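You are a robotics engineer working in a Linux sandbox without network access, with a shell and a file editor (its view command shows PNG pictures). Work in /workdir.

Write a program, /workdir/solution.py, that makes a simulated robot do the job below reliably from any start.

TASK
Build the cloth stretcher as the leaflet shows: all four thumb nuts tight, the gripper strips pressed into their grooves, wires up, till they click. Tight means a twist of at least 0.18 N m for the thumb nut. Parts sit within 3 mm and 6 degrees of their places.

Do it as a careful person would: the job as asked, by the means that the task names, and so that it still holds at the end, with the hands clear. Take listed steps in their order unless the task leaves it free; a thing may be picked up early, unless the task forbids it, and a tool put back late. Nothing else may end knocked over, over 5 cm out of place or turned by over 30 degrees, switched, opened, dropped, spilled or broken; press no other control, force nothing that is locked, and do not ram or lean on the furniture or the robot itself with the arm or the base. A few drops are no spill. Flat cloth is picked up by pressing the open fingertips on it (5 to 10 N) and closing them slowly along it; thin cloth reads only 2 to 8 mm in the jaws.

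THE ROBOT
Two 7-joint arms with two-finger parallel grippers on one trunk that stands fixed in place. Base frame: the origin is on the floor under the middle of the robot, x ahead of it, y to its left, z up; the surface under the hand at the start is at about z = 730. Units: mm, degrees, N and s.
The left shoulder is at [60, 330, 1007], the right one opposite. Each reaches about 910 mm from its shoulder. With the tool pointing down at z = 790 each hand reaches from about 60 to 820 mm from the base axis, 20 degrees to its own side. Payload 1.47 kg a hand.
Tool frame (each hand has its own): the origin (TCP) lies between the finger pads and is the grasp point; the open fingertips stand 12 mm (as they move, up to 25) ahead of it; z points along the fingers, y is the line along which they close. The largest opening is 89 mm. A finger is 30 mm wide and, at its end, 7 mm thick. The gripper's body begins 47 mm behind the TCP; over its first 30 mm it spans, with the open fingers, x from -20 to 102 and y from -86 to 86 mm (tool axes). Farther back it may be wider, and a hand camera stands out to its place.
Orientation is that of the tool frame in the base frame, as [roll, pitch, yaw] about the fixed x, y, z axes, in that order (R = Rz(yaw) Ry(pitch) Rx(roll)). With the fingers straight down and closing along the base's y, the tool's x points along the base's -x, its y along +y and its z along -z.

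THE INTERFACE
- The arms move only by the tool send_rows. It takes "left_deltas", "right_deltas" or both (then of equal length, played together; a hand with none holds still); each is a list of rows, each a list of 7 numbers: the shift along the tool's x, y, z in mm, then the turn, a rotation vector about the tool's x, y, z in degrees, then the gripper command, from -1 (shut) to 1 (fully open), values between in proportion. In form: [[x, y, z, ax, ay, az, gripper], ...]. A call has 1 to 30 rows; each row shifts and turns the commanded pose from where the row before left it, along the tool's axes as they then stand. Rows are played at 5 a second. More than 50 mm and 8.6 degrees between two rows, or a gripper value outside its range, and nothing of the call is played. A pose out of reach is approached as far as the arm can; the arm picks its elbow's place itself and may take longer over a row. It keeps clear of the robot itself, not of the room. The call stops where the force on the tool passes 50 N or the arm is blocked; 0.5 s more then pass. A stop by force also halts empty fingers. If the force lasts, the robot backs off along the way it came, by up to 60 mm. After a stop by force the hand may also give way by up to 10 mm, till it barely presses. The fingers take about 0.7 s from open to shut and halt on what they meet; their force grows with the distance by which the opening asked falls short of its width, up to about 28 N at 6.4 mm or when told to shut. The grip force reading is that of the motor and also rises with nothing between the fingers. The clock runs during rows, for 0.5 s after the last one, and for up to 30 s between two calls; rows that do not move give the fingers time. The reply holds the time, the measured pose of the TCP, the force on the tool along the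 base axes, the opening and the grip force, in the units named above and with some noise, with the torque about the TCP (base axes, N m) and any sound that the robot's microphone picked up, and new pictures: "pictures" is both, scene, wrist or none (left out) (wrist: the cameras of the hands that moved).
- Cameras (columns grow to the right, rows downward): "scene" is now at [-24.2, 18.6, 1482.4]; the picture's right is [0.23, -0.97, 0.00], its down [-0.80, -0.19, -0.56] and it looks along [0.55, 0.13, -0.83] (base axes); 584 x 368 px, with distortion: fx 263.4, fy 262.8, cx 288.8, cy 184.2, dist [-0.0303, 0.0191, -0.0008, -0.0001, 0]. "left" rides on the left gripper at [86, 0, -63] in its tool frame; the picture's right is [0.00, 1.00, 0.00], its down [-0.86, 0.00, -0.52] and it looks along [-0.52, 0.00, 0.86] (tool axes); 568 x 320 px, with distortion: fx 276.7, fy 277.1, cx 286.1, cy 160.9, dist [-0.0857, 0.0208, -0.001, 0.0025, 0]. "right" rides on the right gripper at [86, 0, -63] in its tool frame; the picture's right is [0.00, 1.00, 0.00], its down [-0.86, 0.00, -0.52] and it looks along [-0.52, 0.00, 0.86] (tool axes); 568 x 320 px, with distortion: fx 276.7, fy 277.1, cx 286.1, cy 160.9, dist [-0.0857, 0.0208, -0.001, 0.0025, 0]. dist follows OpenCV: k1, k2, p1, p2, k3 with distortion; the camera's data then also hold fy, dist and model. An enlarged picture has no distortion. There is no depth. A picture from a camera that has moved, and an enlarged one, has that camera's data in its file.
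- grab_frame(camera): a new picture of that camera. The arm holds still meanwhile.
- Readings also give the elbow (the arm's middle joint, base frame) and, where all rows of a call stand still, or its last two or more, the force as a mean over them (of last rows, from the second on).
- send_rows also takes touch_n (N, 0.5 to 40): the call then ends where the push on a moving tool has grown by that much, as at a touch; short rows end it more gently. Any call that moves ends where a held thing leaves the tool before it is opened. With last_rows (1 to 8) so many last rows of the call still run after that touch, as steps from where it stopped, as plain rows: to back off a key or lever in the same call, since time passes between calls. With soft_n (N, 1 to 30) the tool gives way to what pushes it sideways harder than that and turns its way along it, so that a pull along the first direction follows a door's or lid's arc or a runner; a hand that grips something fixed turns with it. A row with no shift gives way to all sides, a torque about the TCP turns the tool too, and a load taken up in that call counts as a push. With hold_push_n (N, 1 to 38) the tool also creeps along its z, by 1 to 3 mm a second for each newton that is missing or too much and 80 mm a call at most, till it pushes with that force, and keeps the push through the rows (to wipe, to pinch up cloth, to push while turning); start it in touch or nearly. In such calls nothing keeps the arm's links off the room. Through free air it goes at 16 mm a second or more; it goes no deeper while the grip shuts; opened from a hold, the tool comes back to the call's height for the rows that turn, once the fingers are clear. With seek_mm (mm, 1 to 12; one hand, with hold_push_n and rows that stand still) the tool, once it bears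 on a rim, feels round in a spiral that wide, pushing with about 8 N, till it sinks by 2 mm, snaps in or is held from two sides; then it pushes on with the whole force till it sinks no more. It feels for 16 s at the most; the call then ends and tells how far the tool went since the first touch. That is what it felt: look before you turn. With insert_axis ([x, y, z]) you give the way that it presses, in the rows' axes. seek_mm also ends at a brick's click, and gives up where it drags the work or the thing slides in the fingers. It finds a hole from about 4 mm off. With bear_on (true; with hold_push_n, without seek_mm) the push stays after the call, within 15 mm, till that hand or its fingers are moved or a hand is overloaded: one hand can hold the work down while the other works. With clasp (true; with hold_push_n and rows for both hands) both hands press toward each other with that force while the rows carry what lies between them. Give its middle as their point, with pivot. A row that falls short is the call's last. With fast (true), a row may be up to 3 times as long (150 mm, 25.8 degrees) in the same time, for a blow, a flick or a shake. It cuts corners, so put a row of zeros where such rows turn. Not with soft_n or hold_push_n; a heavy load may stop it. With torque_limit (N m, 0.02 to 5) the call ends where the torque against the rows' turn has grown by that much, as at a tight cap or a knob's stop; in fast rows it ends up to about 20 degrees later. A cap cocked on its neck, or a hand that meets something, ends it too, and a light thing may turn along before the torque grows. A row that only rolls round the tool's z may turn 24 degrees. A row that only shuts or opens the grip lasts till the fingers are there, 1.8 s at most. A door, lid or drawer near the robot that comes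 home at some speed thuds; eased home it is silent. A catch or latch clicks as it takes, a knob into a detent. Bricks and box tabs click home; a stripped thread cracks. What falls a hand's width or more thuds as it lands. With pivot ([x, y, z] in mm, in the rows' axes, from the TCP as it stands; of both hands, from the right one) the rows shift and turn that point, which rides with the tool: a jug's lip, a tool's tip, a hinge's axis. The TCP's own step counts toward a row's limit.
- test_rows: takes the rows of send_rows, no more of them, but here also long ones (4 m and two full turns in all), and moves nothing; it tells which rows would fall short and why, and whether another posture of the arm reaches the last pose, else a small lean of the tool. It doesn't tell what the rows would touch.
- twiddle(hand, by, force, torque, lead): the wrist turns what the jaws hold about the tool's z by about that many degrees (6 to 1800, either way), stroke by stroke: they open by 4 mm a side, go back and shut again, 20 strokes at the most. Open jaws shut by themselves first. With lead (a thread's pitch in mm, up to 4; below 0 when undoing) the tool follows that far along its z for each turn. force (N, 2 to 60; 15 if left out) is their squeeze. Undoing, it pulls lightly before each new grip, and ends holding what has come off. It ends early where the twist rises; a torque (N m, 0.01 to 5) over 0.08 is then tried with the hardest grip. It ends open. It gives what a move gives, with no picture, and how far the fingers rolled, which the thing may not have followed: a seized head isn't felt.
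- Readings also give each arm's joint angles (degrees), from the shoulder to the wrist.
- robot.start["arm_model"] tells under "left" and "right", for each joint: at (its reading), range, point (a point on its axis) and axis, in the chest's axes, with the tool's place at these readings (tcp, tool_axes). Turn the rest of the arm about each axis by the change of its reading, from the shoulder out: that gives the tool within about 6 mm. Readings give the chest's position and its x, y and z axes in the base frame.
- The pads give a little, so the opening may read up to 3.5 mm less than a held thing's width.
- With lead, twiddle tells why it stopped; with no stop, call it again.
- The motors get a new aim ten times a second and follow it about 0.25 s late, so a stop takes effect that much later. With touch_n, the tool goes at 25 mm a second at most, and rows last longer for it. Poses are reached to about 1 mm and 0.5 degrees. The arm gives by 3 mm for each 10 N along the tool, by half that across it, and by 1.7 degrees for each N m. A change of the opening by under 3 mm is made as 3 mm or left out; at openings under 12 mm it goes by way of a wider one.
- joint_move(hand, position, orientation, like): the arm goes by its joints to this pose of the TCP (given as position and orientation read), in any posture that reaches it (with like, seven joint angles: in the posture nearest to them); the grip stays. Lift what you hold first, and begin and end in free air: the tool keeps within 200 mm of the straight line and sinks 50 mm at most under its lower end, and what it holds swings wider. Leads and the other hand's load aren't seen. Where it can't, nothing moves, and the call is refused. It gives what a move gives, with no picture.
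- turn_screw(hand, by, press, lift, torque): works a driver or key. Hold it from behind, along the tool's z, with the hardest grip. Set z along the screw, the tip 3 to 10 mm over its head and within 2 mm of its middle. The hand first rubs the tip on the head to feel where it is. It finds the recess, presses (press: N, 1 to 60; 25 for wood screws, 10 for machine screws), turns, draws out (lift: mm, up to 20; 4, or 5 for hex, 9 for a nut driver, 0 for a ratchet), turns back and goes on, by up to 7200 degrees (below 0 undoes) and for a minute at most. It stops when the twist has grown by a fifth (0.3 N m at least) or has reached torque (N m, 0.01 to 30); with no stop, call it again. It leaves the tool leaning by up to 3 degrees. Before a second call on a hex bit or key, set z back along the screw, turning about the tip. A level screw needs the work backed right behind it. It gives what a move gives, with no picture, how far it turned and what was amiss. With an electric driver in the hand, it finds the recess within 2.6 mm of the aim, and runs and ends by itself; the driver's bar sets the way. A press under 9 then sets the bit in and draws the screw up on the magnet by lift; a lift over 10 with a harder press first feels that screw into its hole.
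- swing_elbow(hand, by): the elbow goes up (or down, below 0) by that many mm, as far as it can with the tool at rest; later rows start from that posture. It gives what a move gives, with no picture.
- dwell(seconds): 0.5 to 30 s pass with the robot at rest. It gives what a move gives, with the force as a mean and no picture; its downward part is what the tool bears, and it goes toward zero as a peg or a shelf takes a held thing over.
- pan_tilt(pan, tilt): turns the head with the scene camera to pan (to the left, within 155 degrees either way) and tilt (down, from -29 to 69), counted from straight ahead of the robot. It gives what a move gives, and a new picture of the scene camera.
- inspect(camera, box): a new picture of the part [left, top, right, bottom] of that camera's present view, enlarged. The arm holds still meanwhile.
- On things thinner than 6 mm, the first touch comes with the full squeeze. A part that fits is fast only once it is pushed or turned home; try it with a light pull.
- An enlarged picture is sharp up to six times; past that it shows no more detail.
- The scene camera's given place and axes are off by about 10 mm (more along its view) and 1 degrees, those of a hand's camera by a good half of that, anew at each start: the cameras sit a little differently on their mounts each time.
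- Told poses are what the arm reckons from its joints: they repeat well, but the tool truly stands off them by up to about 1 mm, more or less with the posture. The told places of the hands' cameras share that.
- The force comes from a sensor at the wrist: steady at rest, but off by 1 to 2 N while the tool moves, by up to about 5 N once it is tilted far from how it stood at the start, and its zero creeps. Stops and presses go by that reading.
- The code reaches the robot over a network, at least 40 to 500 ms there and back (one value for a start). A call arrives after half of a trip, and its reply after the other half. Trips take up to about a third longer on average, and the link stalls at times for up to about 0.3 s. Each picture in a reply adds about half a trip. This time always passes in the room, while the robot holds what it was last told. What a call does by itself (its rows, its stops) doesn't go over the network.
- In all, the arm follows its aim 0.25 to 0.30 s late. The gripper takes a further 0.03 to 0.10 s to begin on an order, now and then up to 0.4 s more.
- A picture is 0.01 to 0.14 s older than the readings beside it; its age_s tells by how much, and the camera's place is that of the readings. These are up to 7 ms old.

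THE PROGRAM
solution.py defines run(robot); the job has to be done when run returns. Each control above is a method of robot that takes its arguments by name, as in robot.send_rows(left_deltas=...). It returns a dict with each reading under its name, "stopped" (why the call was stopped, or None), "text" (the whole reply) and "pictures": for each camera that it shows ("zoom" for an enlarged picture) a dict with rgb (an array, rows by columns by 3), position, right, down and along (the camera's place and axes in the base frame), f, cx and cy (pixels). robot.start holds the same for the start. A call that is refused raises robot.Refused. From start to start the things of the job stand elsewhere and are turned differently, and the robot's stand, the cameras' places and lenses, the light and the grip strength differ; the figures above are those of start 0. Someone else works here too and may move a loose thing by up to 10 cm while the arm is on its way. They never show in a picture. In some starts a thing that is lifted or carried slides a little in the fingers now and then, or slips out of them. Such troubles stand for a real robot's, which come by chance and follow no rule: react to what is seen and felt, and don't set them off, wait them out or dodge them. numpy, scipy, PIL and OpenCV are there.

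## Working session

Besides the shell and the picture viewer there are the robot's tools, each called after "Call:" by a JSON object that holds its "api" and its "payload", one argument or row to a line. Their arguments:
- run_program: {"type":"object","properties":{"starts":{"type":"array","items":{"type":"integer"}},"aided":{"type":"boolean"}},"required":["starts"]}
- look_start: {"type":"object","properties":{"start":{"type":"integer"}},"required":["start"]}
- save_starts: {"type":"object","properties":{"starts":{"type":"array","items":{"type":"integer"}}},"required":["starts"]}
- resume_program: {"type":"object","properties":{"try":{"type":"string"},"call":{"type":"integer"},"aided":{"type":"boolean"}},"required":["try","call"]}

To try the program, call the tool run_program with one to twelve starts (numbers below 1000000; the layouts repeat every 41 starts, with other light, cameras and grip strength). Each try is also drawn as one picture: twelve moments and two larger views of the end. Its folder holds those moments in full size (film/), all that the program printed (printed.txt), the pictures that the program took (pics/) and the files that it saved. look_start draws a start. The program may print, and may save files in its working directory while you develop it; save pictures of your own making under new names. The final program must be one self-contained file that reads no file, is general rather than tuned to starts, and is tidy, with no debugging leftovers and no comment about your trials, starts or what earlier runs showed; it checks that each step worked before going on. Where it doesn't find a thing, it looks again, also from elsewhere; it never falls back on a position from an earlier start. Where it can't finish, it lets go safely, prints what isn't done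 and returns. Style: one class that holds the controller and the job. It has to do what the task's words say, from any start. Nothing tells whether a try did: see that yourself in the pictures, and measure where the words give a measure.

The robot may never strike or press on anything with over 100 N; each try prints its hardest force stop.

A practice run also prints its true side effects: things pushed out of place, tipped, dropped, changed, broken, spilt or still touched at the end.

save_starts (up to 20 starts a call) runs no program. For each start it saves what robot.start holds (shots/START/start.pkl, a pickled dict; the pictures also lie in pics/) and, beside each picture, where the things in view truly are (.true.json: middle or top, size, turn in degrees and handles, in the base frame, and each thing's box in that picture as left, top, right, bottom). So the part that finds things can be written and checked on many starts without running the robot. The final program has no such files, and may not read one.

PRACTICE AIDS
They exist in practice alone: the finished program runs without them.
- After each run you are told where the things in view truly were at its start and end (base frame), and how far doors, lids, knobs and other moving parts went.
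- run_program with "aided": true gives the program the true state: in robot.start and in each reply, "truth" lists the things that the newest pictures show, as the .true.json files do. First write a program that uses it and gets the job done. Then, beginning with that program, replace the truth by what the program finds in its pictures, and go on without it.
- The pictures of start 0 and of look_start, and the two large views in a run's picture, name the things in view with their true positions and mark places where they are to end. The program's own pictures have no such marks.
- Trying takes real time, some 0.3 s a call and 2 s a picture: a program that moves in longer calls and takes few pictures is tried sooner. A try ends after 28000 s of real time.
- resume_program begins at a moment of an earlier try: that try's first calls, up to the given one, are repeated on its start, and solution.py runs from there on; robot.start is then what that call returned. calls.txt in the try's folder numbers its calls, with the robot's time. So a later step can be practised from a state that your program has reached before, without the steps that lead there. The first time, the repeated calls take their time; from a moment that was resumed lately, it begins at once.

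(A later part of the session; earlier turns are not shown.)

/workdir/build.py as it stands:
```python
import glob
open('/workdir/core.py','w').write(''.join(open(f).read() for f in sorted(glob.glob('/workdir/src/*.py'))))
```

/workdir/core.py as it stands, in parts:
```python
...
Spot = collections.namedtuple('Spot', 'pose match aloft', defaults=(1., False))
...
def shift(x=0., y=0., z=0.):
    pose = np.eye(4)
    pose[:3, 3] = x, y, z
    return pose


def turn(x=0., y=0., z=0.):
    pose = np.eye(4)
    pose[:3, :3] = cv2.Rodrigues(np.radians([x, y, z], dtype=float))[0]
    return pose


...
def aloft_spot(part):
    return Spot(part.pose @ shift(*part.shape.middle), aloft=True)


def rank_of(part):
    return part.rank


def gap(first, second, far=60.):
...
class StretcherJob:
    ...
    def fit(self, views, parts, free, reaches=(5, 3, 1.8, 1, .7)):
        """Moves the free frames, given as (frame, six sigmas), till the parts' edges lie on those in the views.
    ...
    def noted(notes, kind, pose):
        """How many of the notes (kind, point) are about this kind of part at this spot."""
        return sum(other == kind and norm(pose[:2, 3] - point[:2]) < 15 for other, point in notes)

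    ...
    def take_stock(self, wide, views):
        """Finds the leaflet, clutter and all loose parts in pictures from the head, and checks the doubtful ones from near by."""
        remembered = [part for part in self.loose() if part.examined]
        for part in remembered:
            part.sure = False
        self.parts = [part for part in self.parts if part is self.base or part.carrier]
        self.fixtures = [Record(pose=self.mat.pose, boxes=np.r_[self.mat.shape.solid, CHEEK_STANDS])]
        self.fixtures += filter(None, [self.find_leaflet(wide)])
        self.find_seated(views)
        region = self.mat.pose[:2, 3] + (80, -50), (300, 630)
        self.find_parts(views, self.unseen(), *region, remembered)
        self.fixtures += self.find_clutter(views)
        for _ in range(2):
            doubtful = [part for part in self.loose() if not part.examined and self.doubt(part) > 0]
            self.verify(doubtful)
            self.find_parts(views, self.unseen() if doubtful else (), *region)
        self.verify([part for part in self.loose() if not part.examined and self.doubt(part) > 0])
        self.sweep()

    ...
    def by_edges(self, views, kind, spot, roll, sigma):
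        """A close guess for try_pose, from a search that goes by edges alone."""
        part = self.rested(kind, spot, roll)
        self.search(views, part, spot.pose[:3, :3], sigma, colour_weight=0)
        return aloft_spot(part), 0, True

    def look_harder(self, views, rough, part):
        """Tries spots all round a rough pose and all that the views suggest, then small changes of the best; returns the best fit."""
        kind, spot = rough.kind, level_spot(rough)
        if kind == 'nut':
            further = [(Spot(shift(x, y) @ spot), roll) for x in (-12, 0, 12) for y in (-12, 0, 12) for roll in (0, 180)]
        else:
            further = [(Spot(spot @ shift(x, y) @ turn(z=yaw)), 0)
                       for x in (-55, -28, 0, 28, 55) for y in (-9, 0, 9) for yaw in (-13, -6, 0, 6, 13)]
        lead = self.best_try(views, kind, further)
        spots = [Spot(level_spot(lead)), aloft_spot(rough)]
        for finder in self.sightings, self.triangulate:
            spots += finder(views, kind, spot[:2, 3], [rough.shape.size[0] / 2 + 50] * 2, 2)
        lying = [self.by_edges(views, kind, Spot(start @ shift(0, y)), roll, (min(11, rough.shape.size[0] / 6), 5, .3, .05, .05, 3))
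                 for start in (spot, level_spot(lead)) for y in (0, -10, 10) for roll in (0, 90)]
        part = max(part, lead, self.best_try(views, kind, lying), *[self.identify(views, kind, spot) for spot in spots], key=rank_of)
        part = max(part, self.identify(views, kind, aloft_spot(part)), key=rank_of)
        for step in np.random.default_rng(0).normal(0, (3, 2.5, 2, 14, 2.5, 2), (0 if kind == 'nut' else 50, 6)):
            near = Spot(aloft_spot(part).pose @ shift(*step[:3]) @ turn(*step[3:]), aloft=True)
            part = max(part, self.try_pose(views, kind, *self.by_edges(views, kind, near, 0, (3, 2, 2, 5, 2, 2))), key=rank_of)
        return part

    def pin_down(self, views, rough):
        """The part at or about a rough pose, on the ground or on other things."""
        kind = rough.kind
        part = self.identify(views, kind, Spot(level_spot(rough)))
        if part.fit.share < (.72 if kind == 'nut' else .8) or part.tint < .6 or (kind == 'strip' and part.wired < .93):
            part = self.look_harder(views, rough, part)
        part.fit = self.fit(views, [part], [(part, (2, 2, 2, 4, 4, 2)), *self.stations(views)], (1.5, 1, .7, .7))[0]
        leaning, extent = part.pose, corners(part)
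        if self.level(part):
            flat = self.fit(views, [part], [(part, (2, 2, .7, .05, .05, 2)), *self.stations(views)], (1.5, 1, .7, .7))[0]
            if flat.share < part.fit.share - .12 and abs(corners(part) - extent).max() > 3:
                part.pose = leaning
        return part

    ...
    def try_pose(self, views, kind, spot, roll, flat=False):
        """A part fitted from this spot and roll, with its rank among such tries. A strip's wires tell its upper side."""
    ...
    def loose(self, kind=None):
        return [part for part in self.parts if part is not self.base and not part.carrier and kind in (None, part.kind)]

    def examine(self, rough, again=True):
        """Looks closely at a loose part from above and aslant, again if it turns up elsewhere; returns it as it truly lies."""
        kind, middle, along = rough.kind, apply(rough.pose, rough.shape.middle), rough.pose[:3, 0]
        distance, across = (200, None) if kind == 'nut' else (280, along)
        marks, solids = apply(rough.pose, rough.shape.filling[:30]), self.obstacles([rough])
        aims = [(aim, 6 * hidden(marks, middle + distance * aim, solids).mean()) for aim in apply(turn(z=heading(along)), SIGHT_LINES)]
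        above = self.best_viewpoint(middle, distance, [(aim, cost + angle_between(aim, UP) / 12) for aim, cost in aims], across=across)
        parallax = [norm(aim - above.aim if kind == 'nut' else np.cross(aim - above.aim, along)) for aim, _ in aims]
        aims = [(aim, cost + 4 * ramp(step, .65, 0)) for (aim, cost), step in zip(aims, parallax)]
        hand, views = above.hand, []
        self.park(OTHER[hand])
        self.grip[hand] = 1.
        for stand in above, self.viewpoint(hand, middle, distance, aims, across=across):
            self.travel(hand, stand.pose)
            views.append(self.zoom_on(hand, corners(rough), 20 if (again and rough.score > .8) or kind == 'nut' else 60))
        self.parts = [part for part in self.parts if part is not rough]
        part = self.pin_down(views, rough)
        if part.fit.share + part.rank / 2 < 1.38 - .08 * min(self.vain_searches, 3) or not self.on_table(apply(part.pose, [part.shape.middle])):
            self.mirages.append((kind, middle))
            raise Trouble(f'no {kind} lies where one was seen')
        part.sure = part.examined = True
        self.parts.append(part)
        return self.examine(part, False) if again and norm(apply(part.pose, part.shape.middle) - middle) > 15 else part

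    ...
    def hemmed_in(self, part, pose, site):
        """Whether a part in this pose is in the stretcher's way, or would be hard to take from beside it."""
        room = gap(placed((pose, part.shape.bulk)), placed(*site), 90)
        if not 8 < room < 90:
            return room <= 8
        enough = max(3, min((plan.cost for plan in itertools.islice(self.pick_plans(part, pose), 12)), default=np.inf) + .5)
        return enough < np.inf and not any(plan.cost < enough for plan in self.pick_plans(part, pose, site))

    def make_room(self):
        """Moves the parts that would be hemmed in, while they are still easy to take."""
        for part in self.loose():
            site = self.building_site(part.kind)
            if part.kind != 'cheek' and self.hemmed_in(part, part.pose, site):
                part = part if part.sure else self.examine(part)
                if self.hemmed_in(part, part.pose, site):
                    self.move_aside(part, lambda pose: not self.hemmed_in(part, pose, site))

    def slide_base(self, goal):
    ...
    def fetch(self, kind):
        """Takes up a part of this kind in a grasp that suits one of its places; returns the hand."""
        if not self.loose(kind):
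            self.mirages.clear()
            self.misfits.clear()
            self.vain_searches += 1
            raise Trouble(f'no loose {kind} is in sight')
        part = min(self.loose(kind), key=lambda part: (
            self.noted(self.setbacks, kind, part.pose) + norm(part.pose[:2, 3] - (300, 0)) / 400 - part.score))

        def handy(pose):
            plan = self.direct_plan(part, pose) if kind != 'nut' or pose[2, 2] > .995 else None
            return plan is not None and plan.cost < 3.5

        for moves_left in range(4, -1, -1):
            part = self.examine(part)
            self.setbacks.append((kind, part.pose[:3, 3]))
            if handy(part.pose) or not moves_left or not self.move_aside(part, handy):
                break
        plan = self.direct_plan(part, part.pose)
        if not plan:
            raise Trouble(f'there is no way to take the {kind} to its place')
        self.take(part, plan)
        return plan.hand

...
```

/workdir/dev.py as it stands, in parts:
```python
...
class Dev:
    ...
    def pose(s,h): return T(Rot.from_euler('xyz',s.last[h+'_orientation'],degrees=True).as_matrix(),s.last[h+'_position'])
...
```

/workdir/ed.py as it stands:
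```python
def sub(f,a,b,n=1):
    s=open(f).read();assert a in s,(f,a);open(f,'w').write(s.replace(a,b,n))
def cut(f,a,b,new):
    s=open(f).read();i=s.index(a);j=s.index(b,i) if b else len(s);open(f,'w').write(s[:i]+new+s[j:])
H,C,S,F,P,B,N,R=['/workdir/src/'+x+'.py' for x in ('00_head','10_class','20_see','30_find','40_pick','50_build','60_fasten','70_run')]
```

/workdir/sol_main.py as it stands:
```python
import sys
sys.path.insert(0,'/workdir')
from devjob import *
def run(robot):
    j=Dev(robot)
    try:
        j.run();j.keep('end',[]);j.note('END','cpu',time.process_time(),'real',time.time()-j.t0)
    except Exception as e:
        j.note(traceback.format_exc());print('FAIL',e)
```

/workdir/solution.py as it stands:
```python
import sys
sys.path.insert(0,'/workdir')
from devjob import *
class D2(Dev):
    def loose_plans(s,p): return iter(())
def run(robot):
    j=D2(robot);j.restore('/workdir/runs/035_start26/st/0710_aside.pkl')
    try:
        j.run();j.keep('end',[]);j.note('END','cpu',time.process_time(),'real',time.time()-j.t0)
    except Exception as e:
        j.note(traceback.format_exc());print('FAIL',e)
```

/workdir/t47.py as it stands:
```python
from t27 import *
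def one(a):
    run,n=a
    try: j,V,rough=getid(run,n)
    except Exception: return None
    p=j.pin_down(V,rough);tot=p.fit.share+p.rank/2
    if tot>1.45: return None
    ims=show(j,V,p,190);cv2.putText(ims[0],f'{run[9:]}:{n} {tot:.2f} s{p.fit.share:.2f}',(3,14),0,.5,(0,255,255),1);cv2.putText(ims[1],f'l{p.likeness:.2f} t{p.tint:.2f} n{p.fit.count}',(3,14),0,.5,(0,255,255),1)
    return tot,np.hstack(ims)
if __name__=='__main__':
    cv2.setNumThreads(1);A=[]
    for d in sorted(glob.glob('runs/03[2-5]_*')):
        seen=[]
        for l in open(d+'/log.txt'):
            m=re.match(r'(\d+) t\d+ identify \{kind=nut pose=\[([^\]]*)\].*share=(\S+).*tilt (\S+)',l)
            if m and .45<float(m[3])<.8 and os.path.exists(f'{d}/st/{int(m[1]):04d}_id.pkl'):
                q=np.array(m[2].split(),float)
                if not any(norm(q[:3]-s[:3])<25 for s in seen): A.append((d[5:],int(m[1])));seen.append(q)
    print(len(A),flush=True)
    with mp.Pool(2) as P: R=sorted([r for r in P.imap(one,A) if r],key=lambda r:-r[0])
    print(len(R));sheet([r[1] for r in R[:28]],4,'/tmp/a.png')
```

View /tmp/a.png

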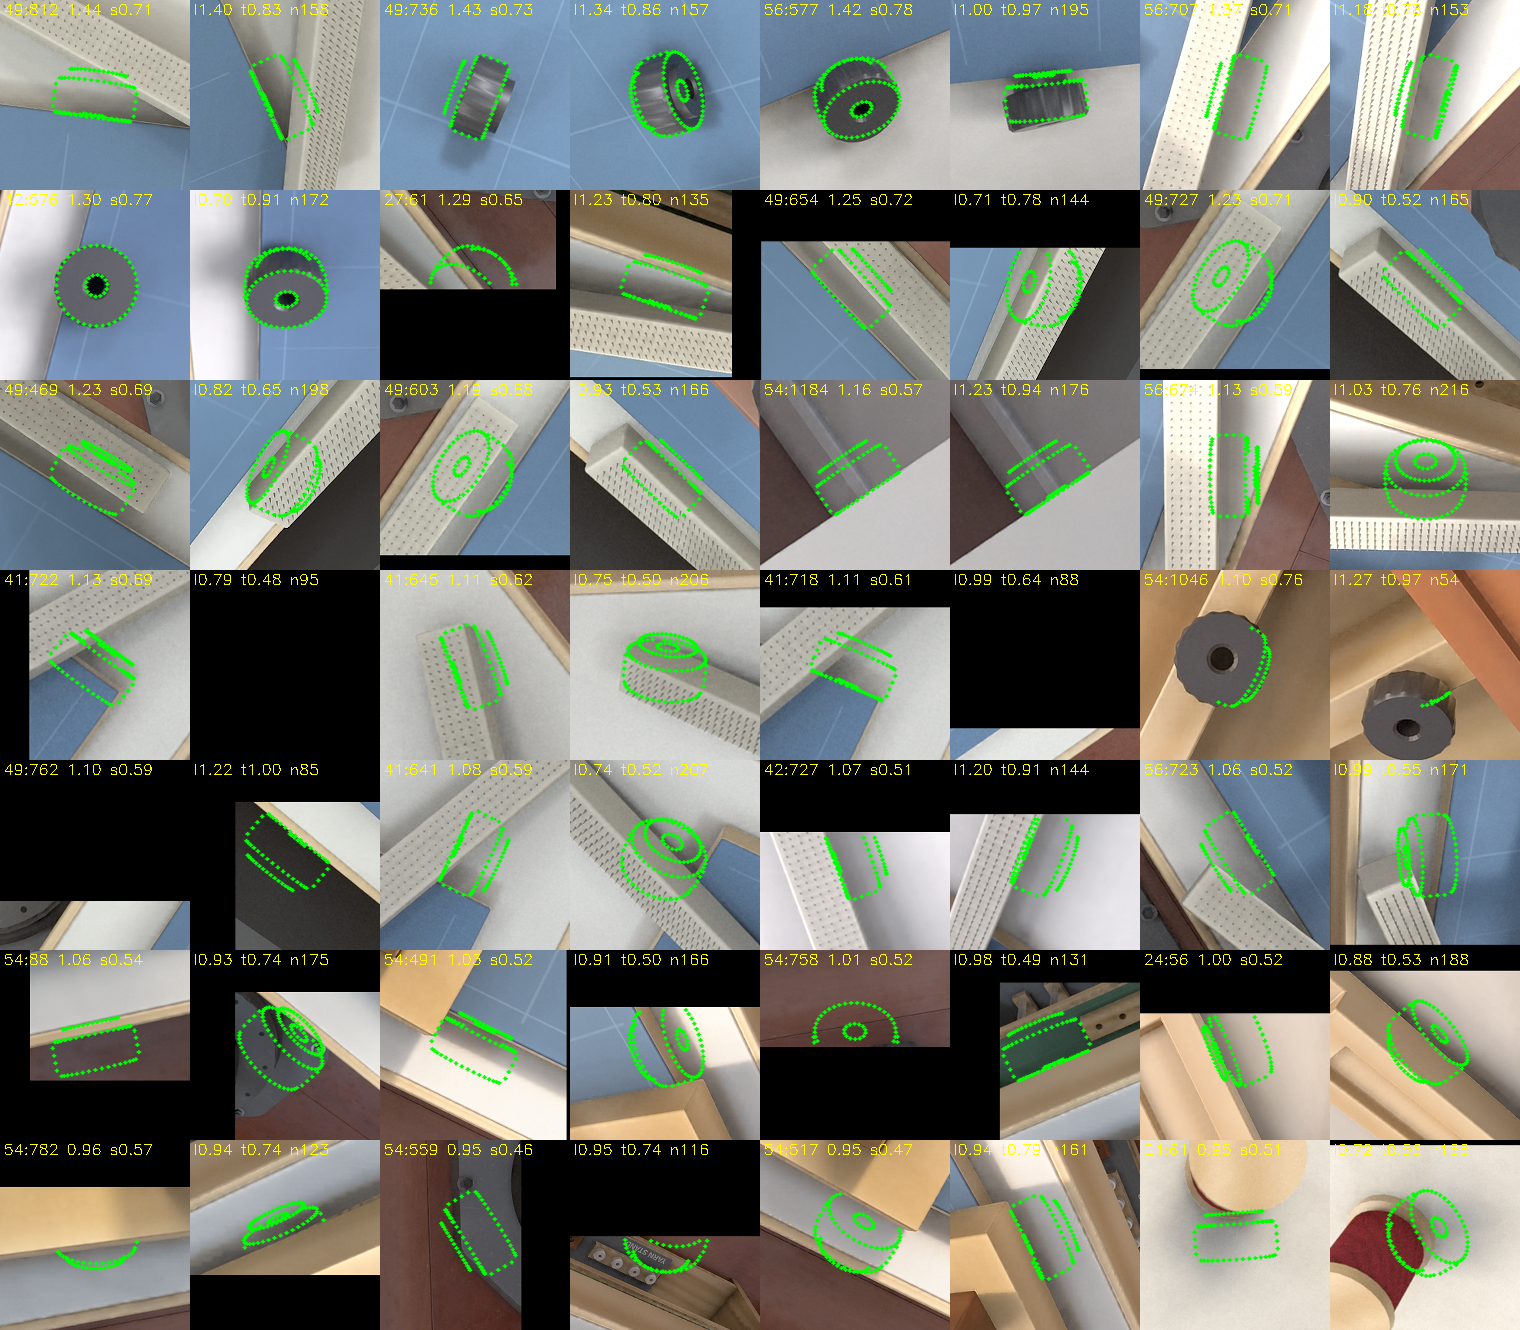

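```bash
cd /workdir && cat > e25.py <<'EOF'
from ed import *
cut(F,'''        for step in np.random.default_rng(0).normal(0, (3, 2.5''','''        return part

    def pin_down''','''        steps = np.random.default_rng(0).normal(0, (3, 2.5, 2, 14, 14 if kind == 'nut' else 2.5, 2), (60, 6))
        for step, roll in zip(steps, itertools.cycle((0, 0, 0, 180))):
            near = Spot(aloft_spot(part).pose @ shift(*step[:3]) @ turn(*step[3:]), aloft=True)
            guess = self.by_edges(views, kind, near, roll, (3, 2, 2, 5, 5 if kind == 'nut' else 2, 2))
            part = max(part, self.try_pose(views, kind, *guess), key=rank_of)
''')
sub(F,"if part.fit.share < (.72 if kind == 'nut' else .8) or","if part.fit.share < .8 or")
sub(F,"remembered = [part for part in self.loose() if part.examined]","remembered = [part for part in self.loose() if part.examined and self.noted(self.mirages, part.kind, part.pose) < 2]")
sub(B,'''            self.setbacks.append((kind, part.pose[:3, 3]))
''','''            self.count_try(part)
''')
sub(B,'''                if self.hemmed_in(part, part.pose, site):
                    self.move_aside''','''                if self.hemmed_in(part, part.pose, site):
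                    self.count_try(part)
                    self.move_aside''')
sub(B,'''    def make_room(self''','''    def count_try(self, part):
        """Notes a try at a loose part. After every third at one spot, the next search passes over that spot."""
        note = part.kind, part.pose[:3, 3]
        self.setbacks.append(note)
        if self.noted(self.setbacks, part.kind, part.pose) % 3 == 0:
            self.mirages += [note] * 2

    def make_room(self''')
EOF
python e25.py; python build.py; export OMP_NUM_THREADS=1 OPENBLAS_NUM_THREADS=1; python t27.py 034_42:576 034_49:736 034_56:577 034_54:1046 034_49:812 034_56:707 034_51:329 034_51:167; grep -h "identify.*kind=nut" runs/035_*/log.txt | sed 's/.*share=\([0-9.]*\).*/\1/' | sort | uniq -c | tr '\n' ' '
```

```text
034_start42 576 nut [ 286.24 -272.52  738.41   -0.      0.     -0.33] sh0.96 ti0.92 n159 rk1.64 15s
034_start49 736 nut [311.23 191.07 750.68  68.48 -67.68 -73.23] sh0.97 ti0.88 n206 rk1.67 15s
034_start56 577 nut [ 398.13 -363.85  736.69   43.41    8.06    0.36] sh0.95 ti0.98 n183 rk1.69 12s
034_start54 1046 nut [596.2  114.05 792.36  -1.04   1.55  -0.29] sh0.96 ti0.85 n135 rk1.74 14s
      1 0.44       1 0.51       1 0.52       1 0.65       4 0.85       1 0.86       4 0.87       1 0.88       3 0.89       5 0.91       2 0.92       8 0.93      12 0.94      10 0.95       9 0.96       3 0.97       2 0.98 multiprocessing.pool.RemoteTraceback: 
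"""
Traceback (most recent call last):
  File "/workdir/t27.py", line 17, in one
    run,n=c;j,V,rough=getid(run,n);t=time.process_time();p=j.pin_down(V,rough)
                      ~~~~~^^^^^^^
  File "/workdir/t27.py", line 4, in getid
    j,V=load(f'runs/{run}/st/{n:04d}_id.pkl');j.note=lambda*a:0
        ~~~~^^^^^^^^^^^^^^^^^^^^^^^^^^^^^^^^^
  File "/workdir/ol.py", line 8, in load
    st,V,_=pickle.load(open(f,'rb'))
                       ~~~~^^^^^^^^
FileNotFoundError: [Errno 2] No such file or directory: 'runs/034_start49/st/0812_id.pkl'
"""

The above exception was the direct cause of the following exception:

Traceback (most recent call last):
  File "/workdir/t27.py", line 23, in <module>
    for r,im in P.imap(one,C): print(r,flush=True);ims+=im
                ~~~~~~^^^^^^^
FileNotFoundError: [Errno 2] No such file or directory: 'runs/034_start49/st/0812_id.pkl'
```

View /tmp/a.png

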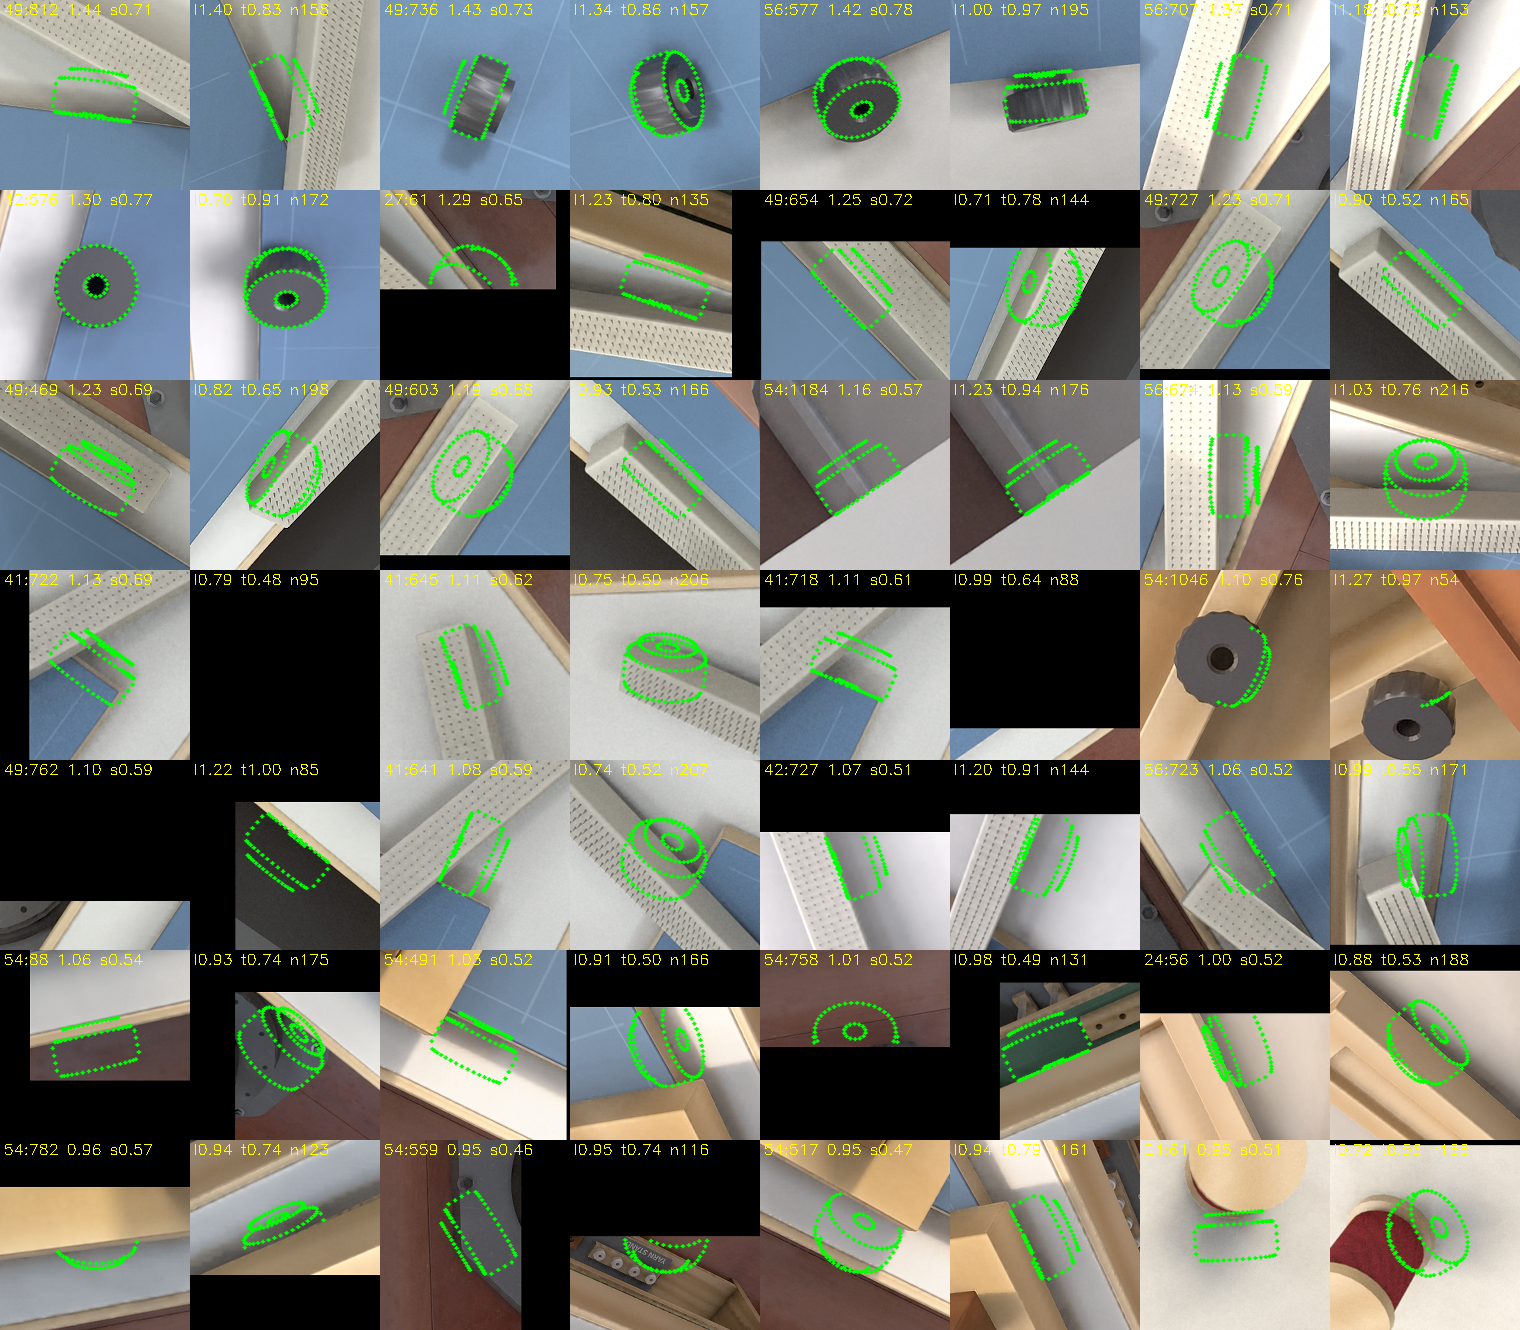

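```bash
cd /workdir && sed -i 's/if tot>1.45: return None/if tot>1.9: return None/; s/R\[:28\]/R[:16]/; s/\.45<float(m\[3\])<\.8 /.55<float(m[3])<.86 /' t47.py && export OMP_NUM_THREADS=1 OPENBLAS_NUM_THREADS=1; time python t47.py
```

```text
31
31
real	2m39.806s
user	5m7.803s
sys	0m2.945s
```

View /tmp/a.png

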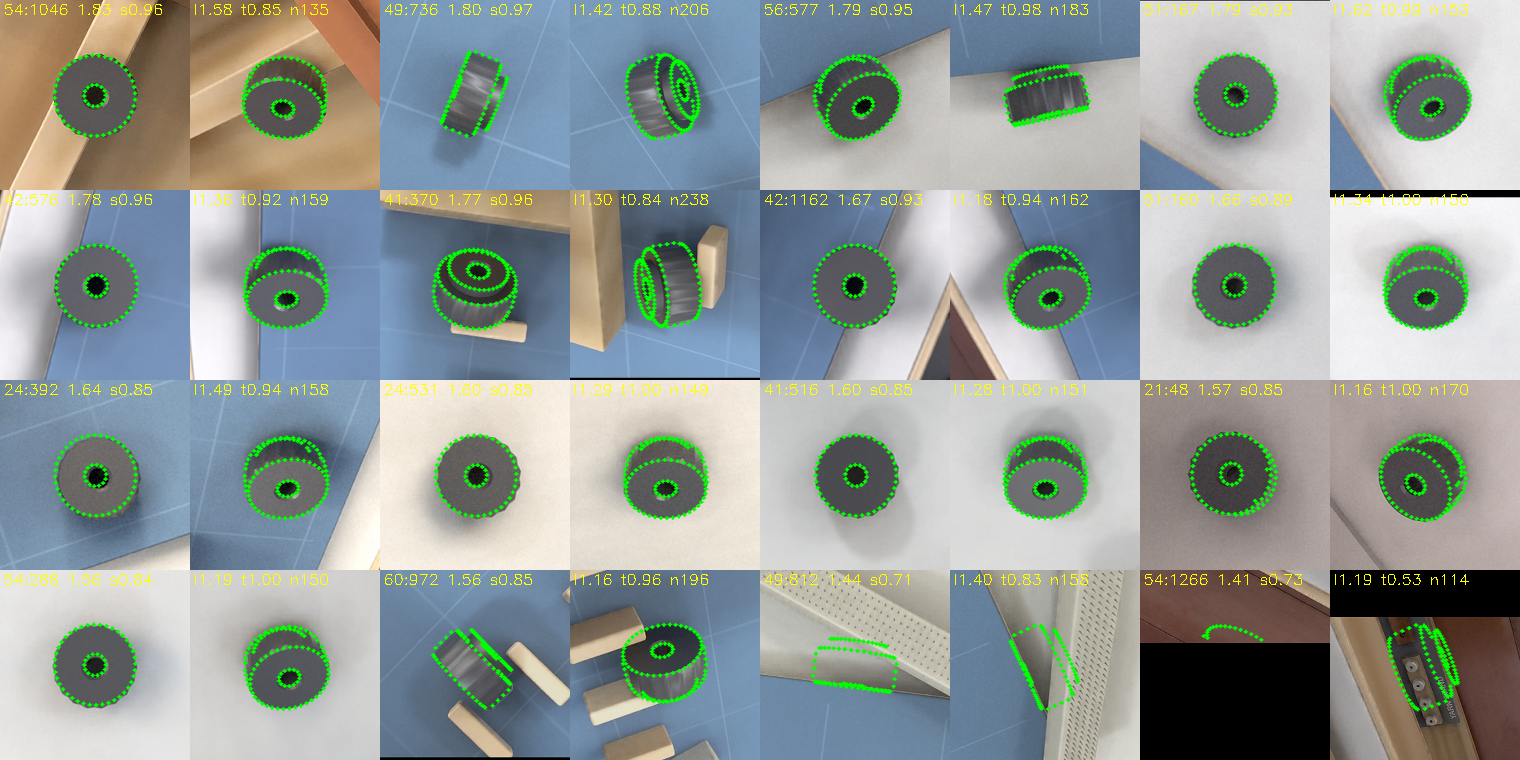

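```bash
cd /workdir && python - <<'EOF'
from ed import *
sub(F,'''        if part.fit.share + part.rank / 2 < 1.38 - .08 * min(self.vain_searches, 3) or not''','''        enough = (1.48 if kind == 'nut' else 1.38) - .08 * self.vain_searches
        if part.fit.share + part.rank / 2 < enough or not''')
EOF
python build.py && cp sol_main.py solution.py && python -c "import core"
```

```text
(no output)
```

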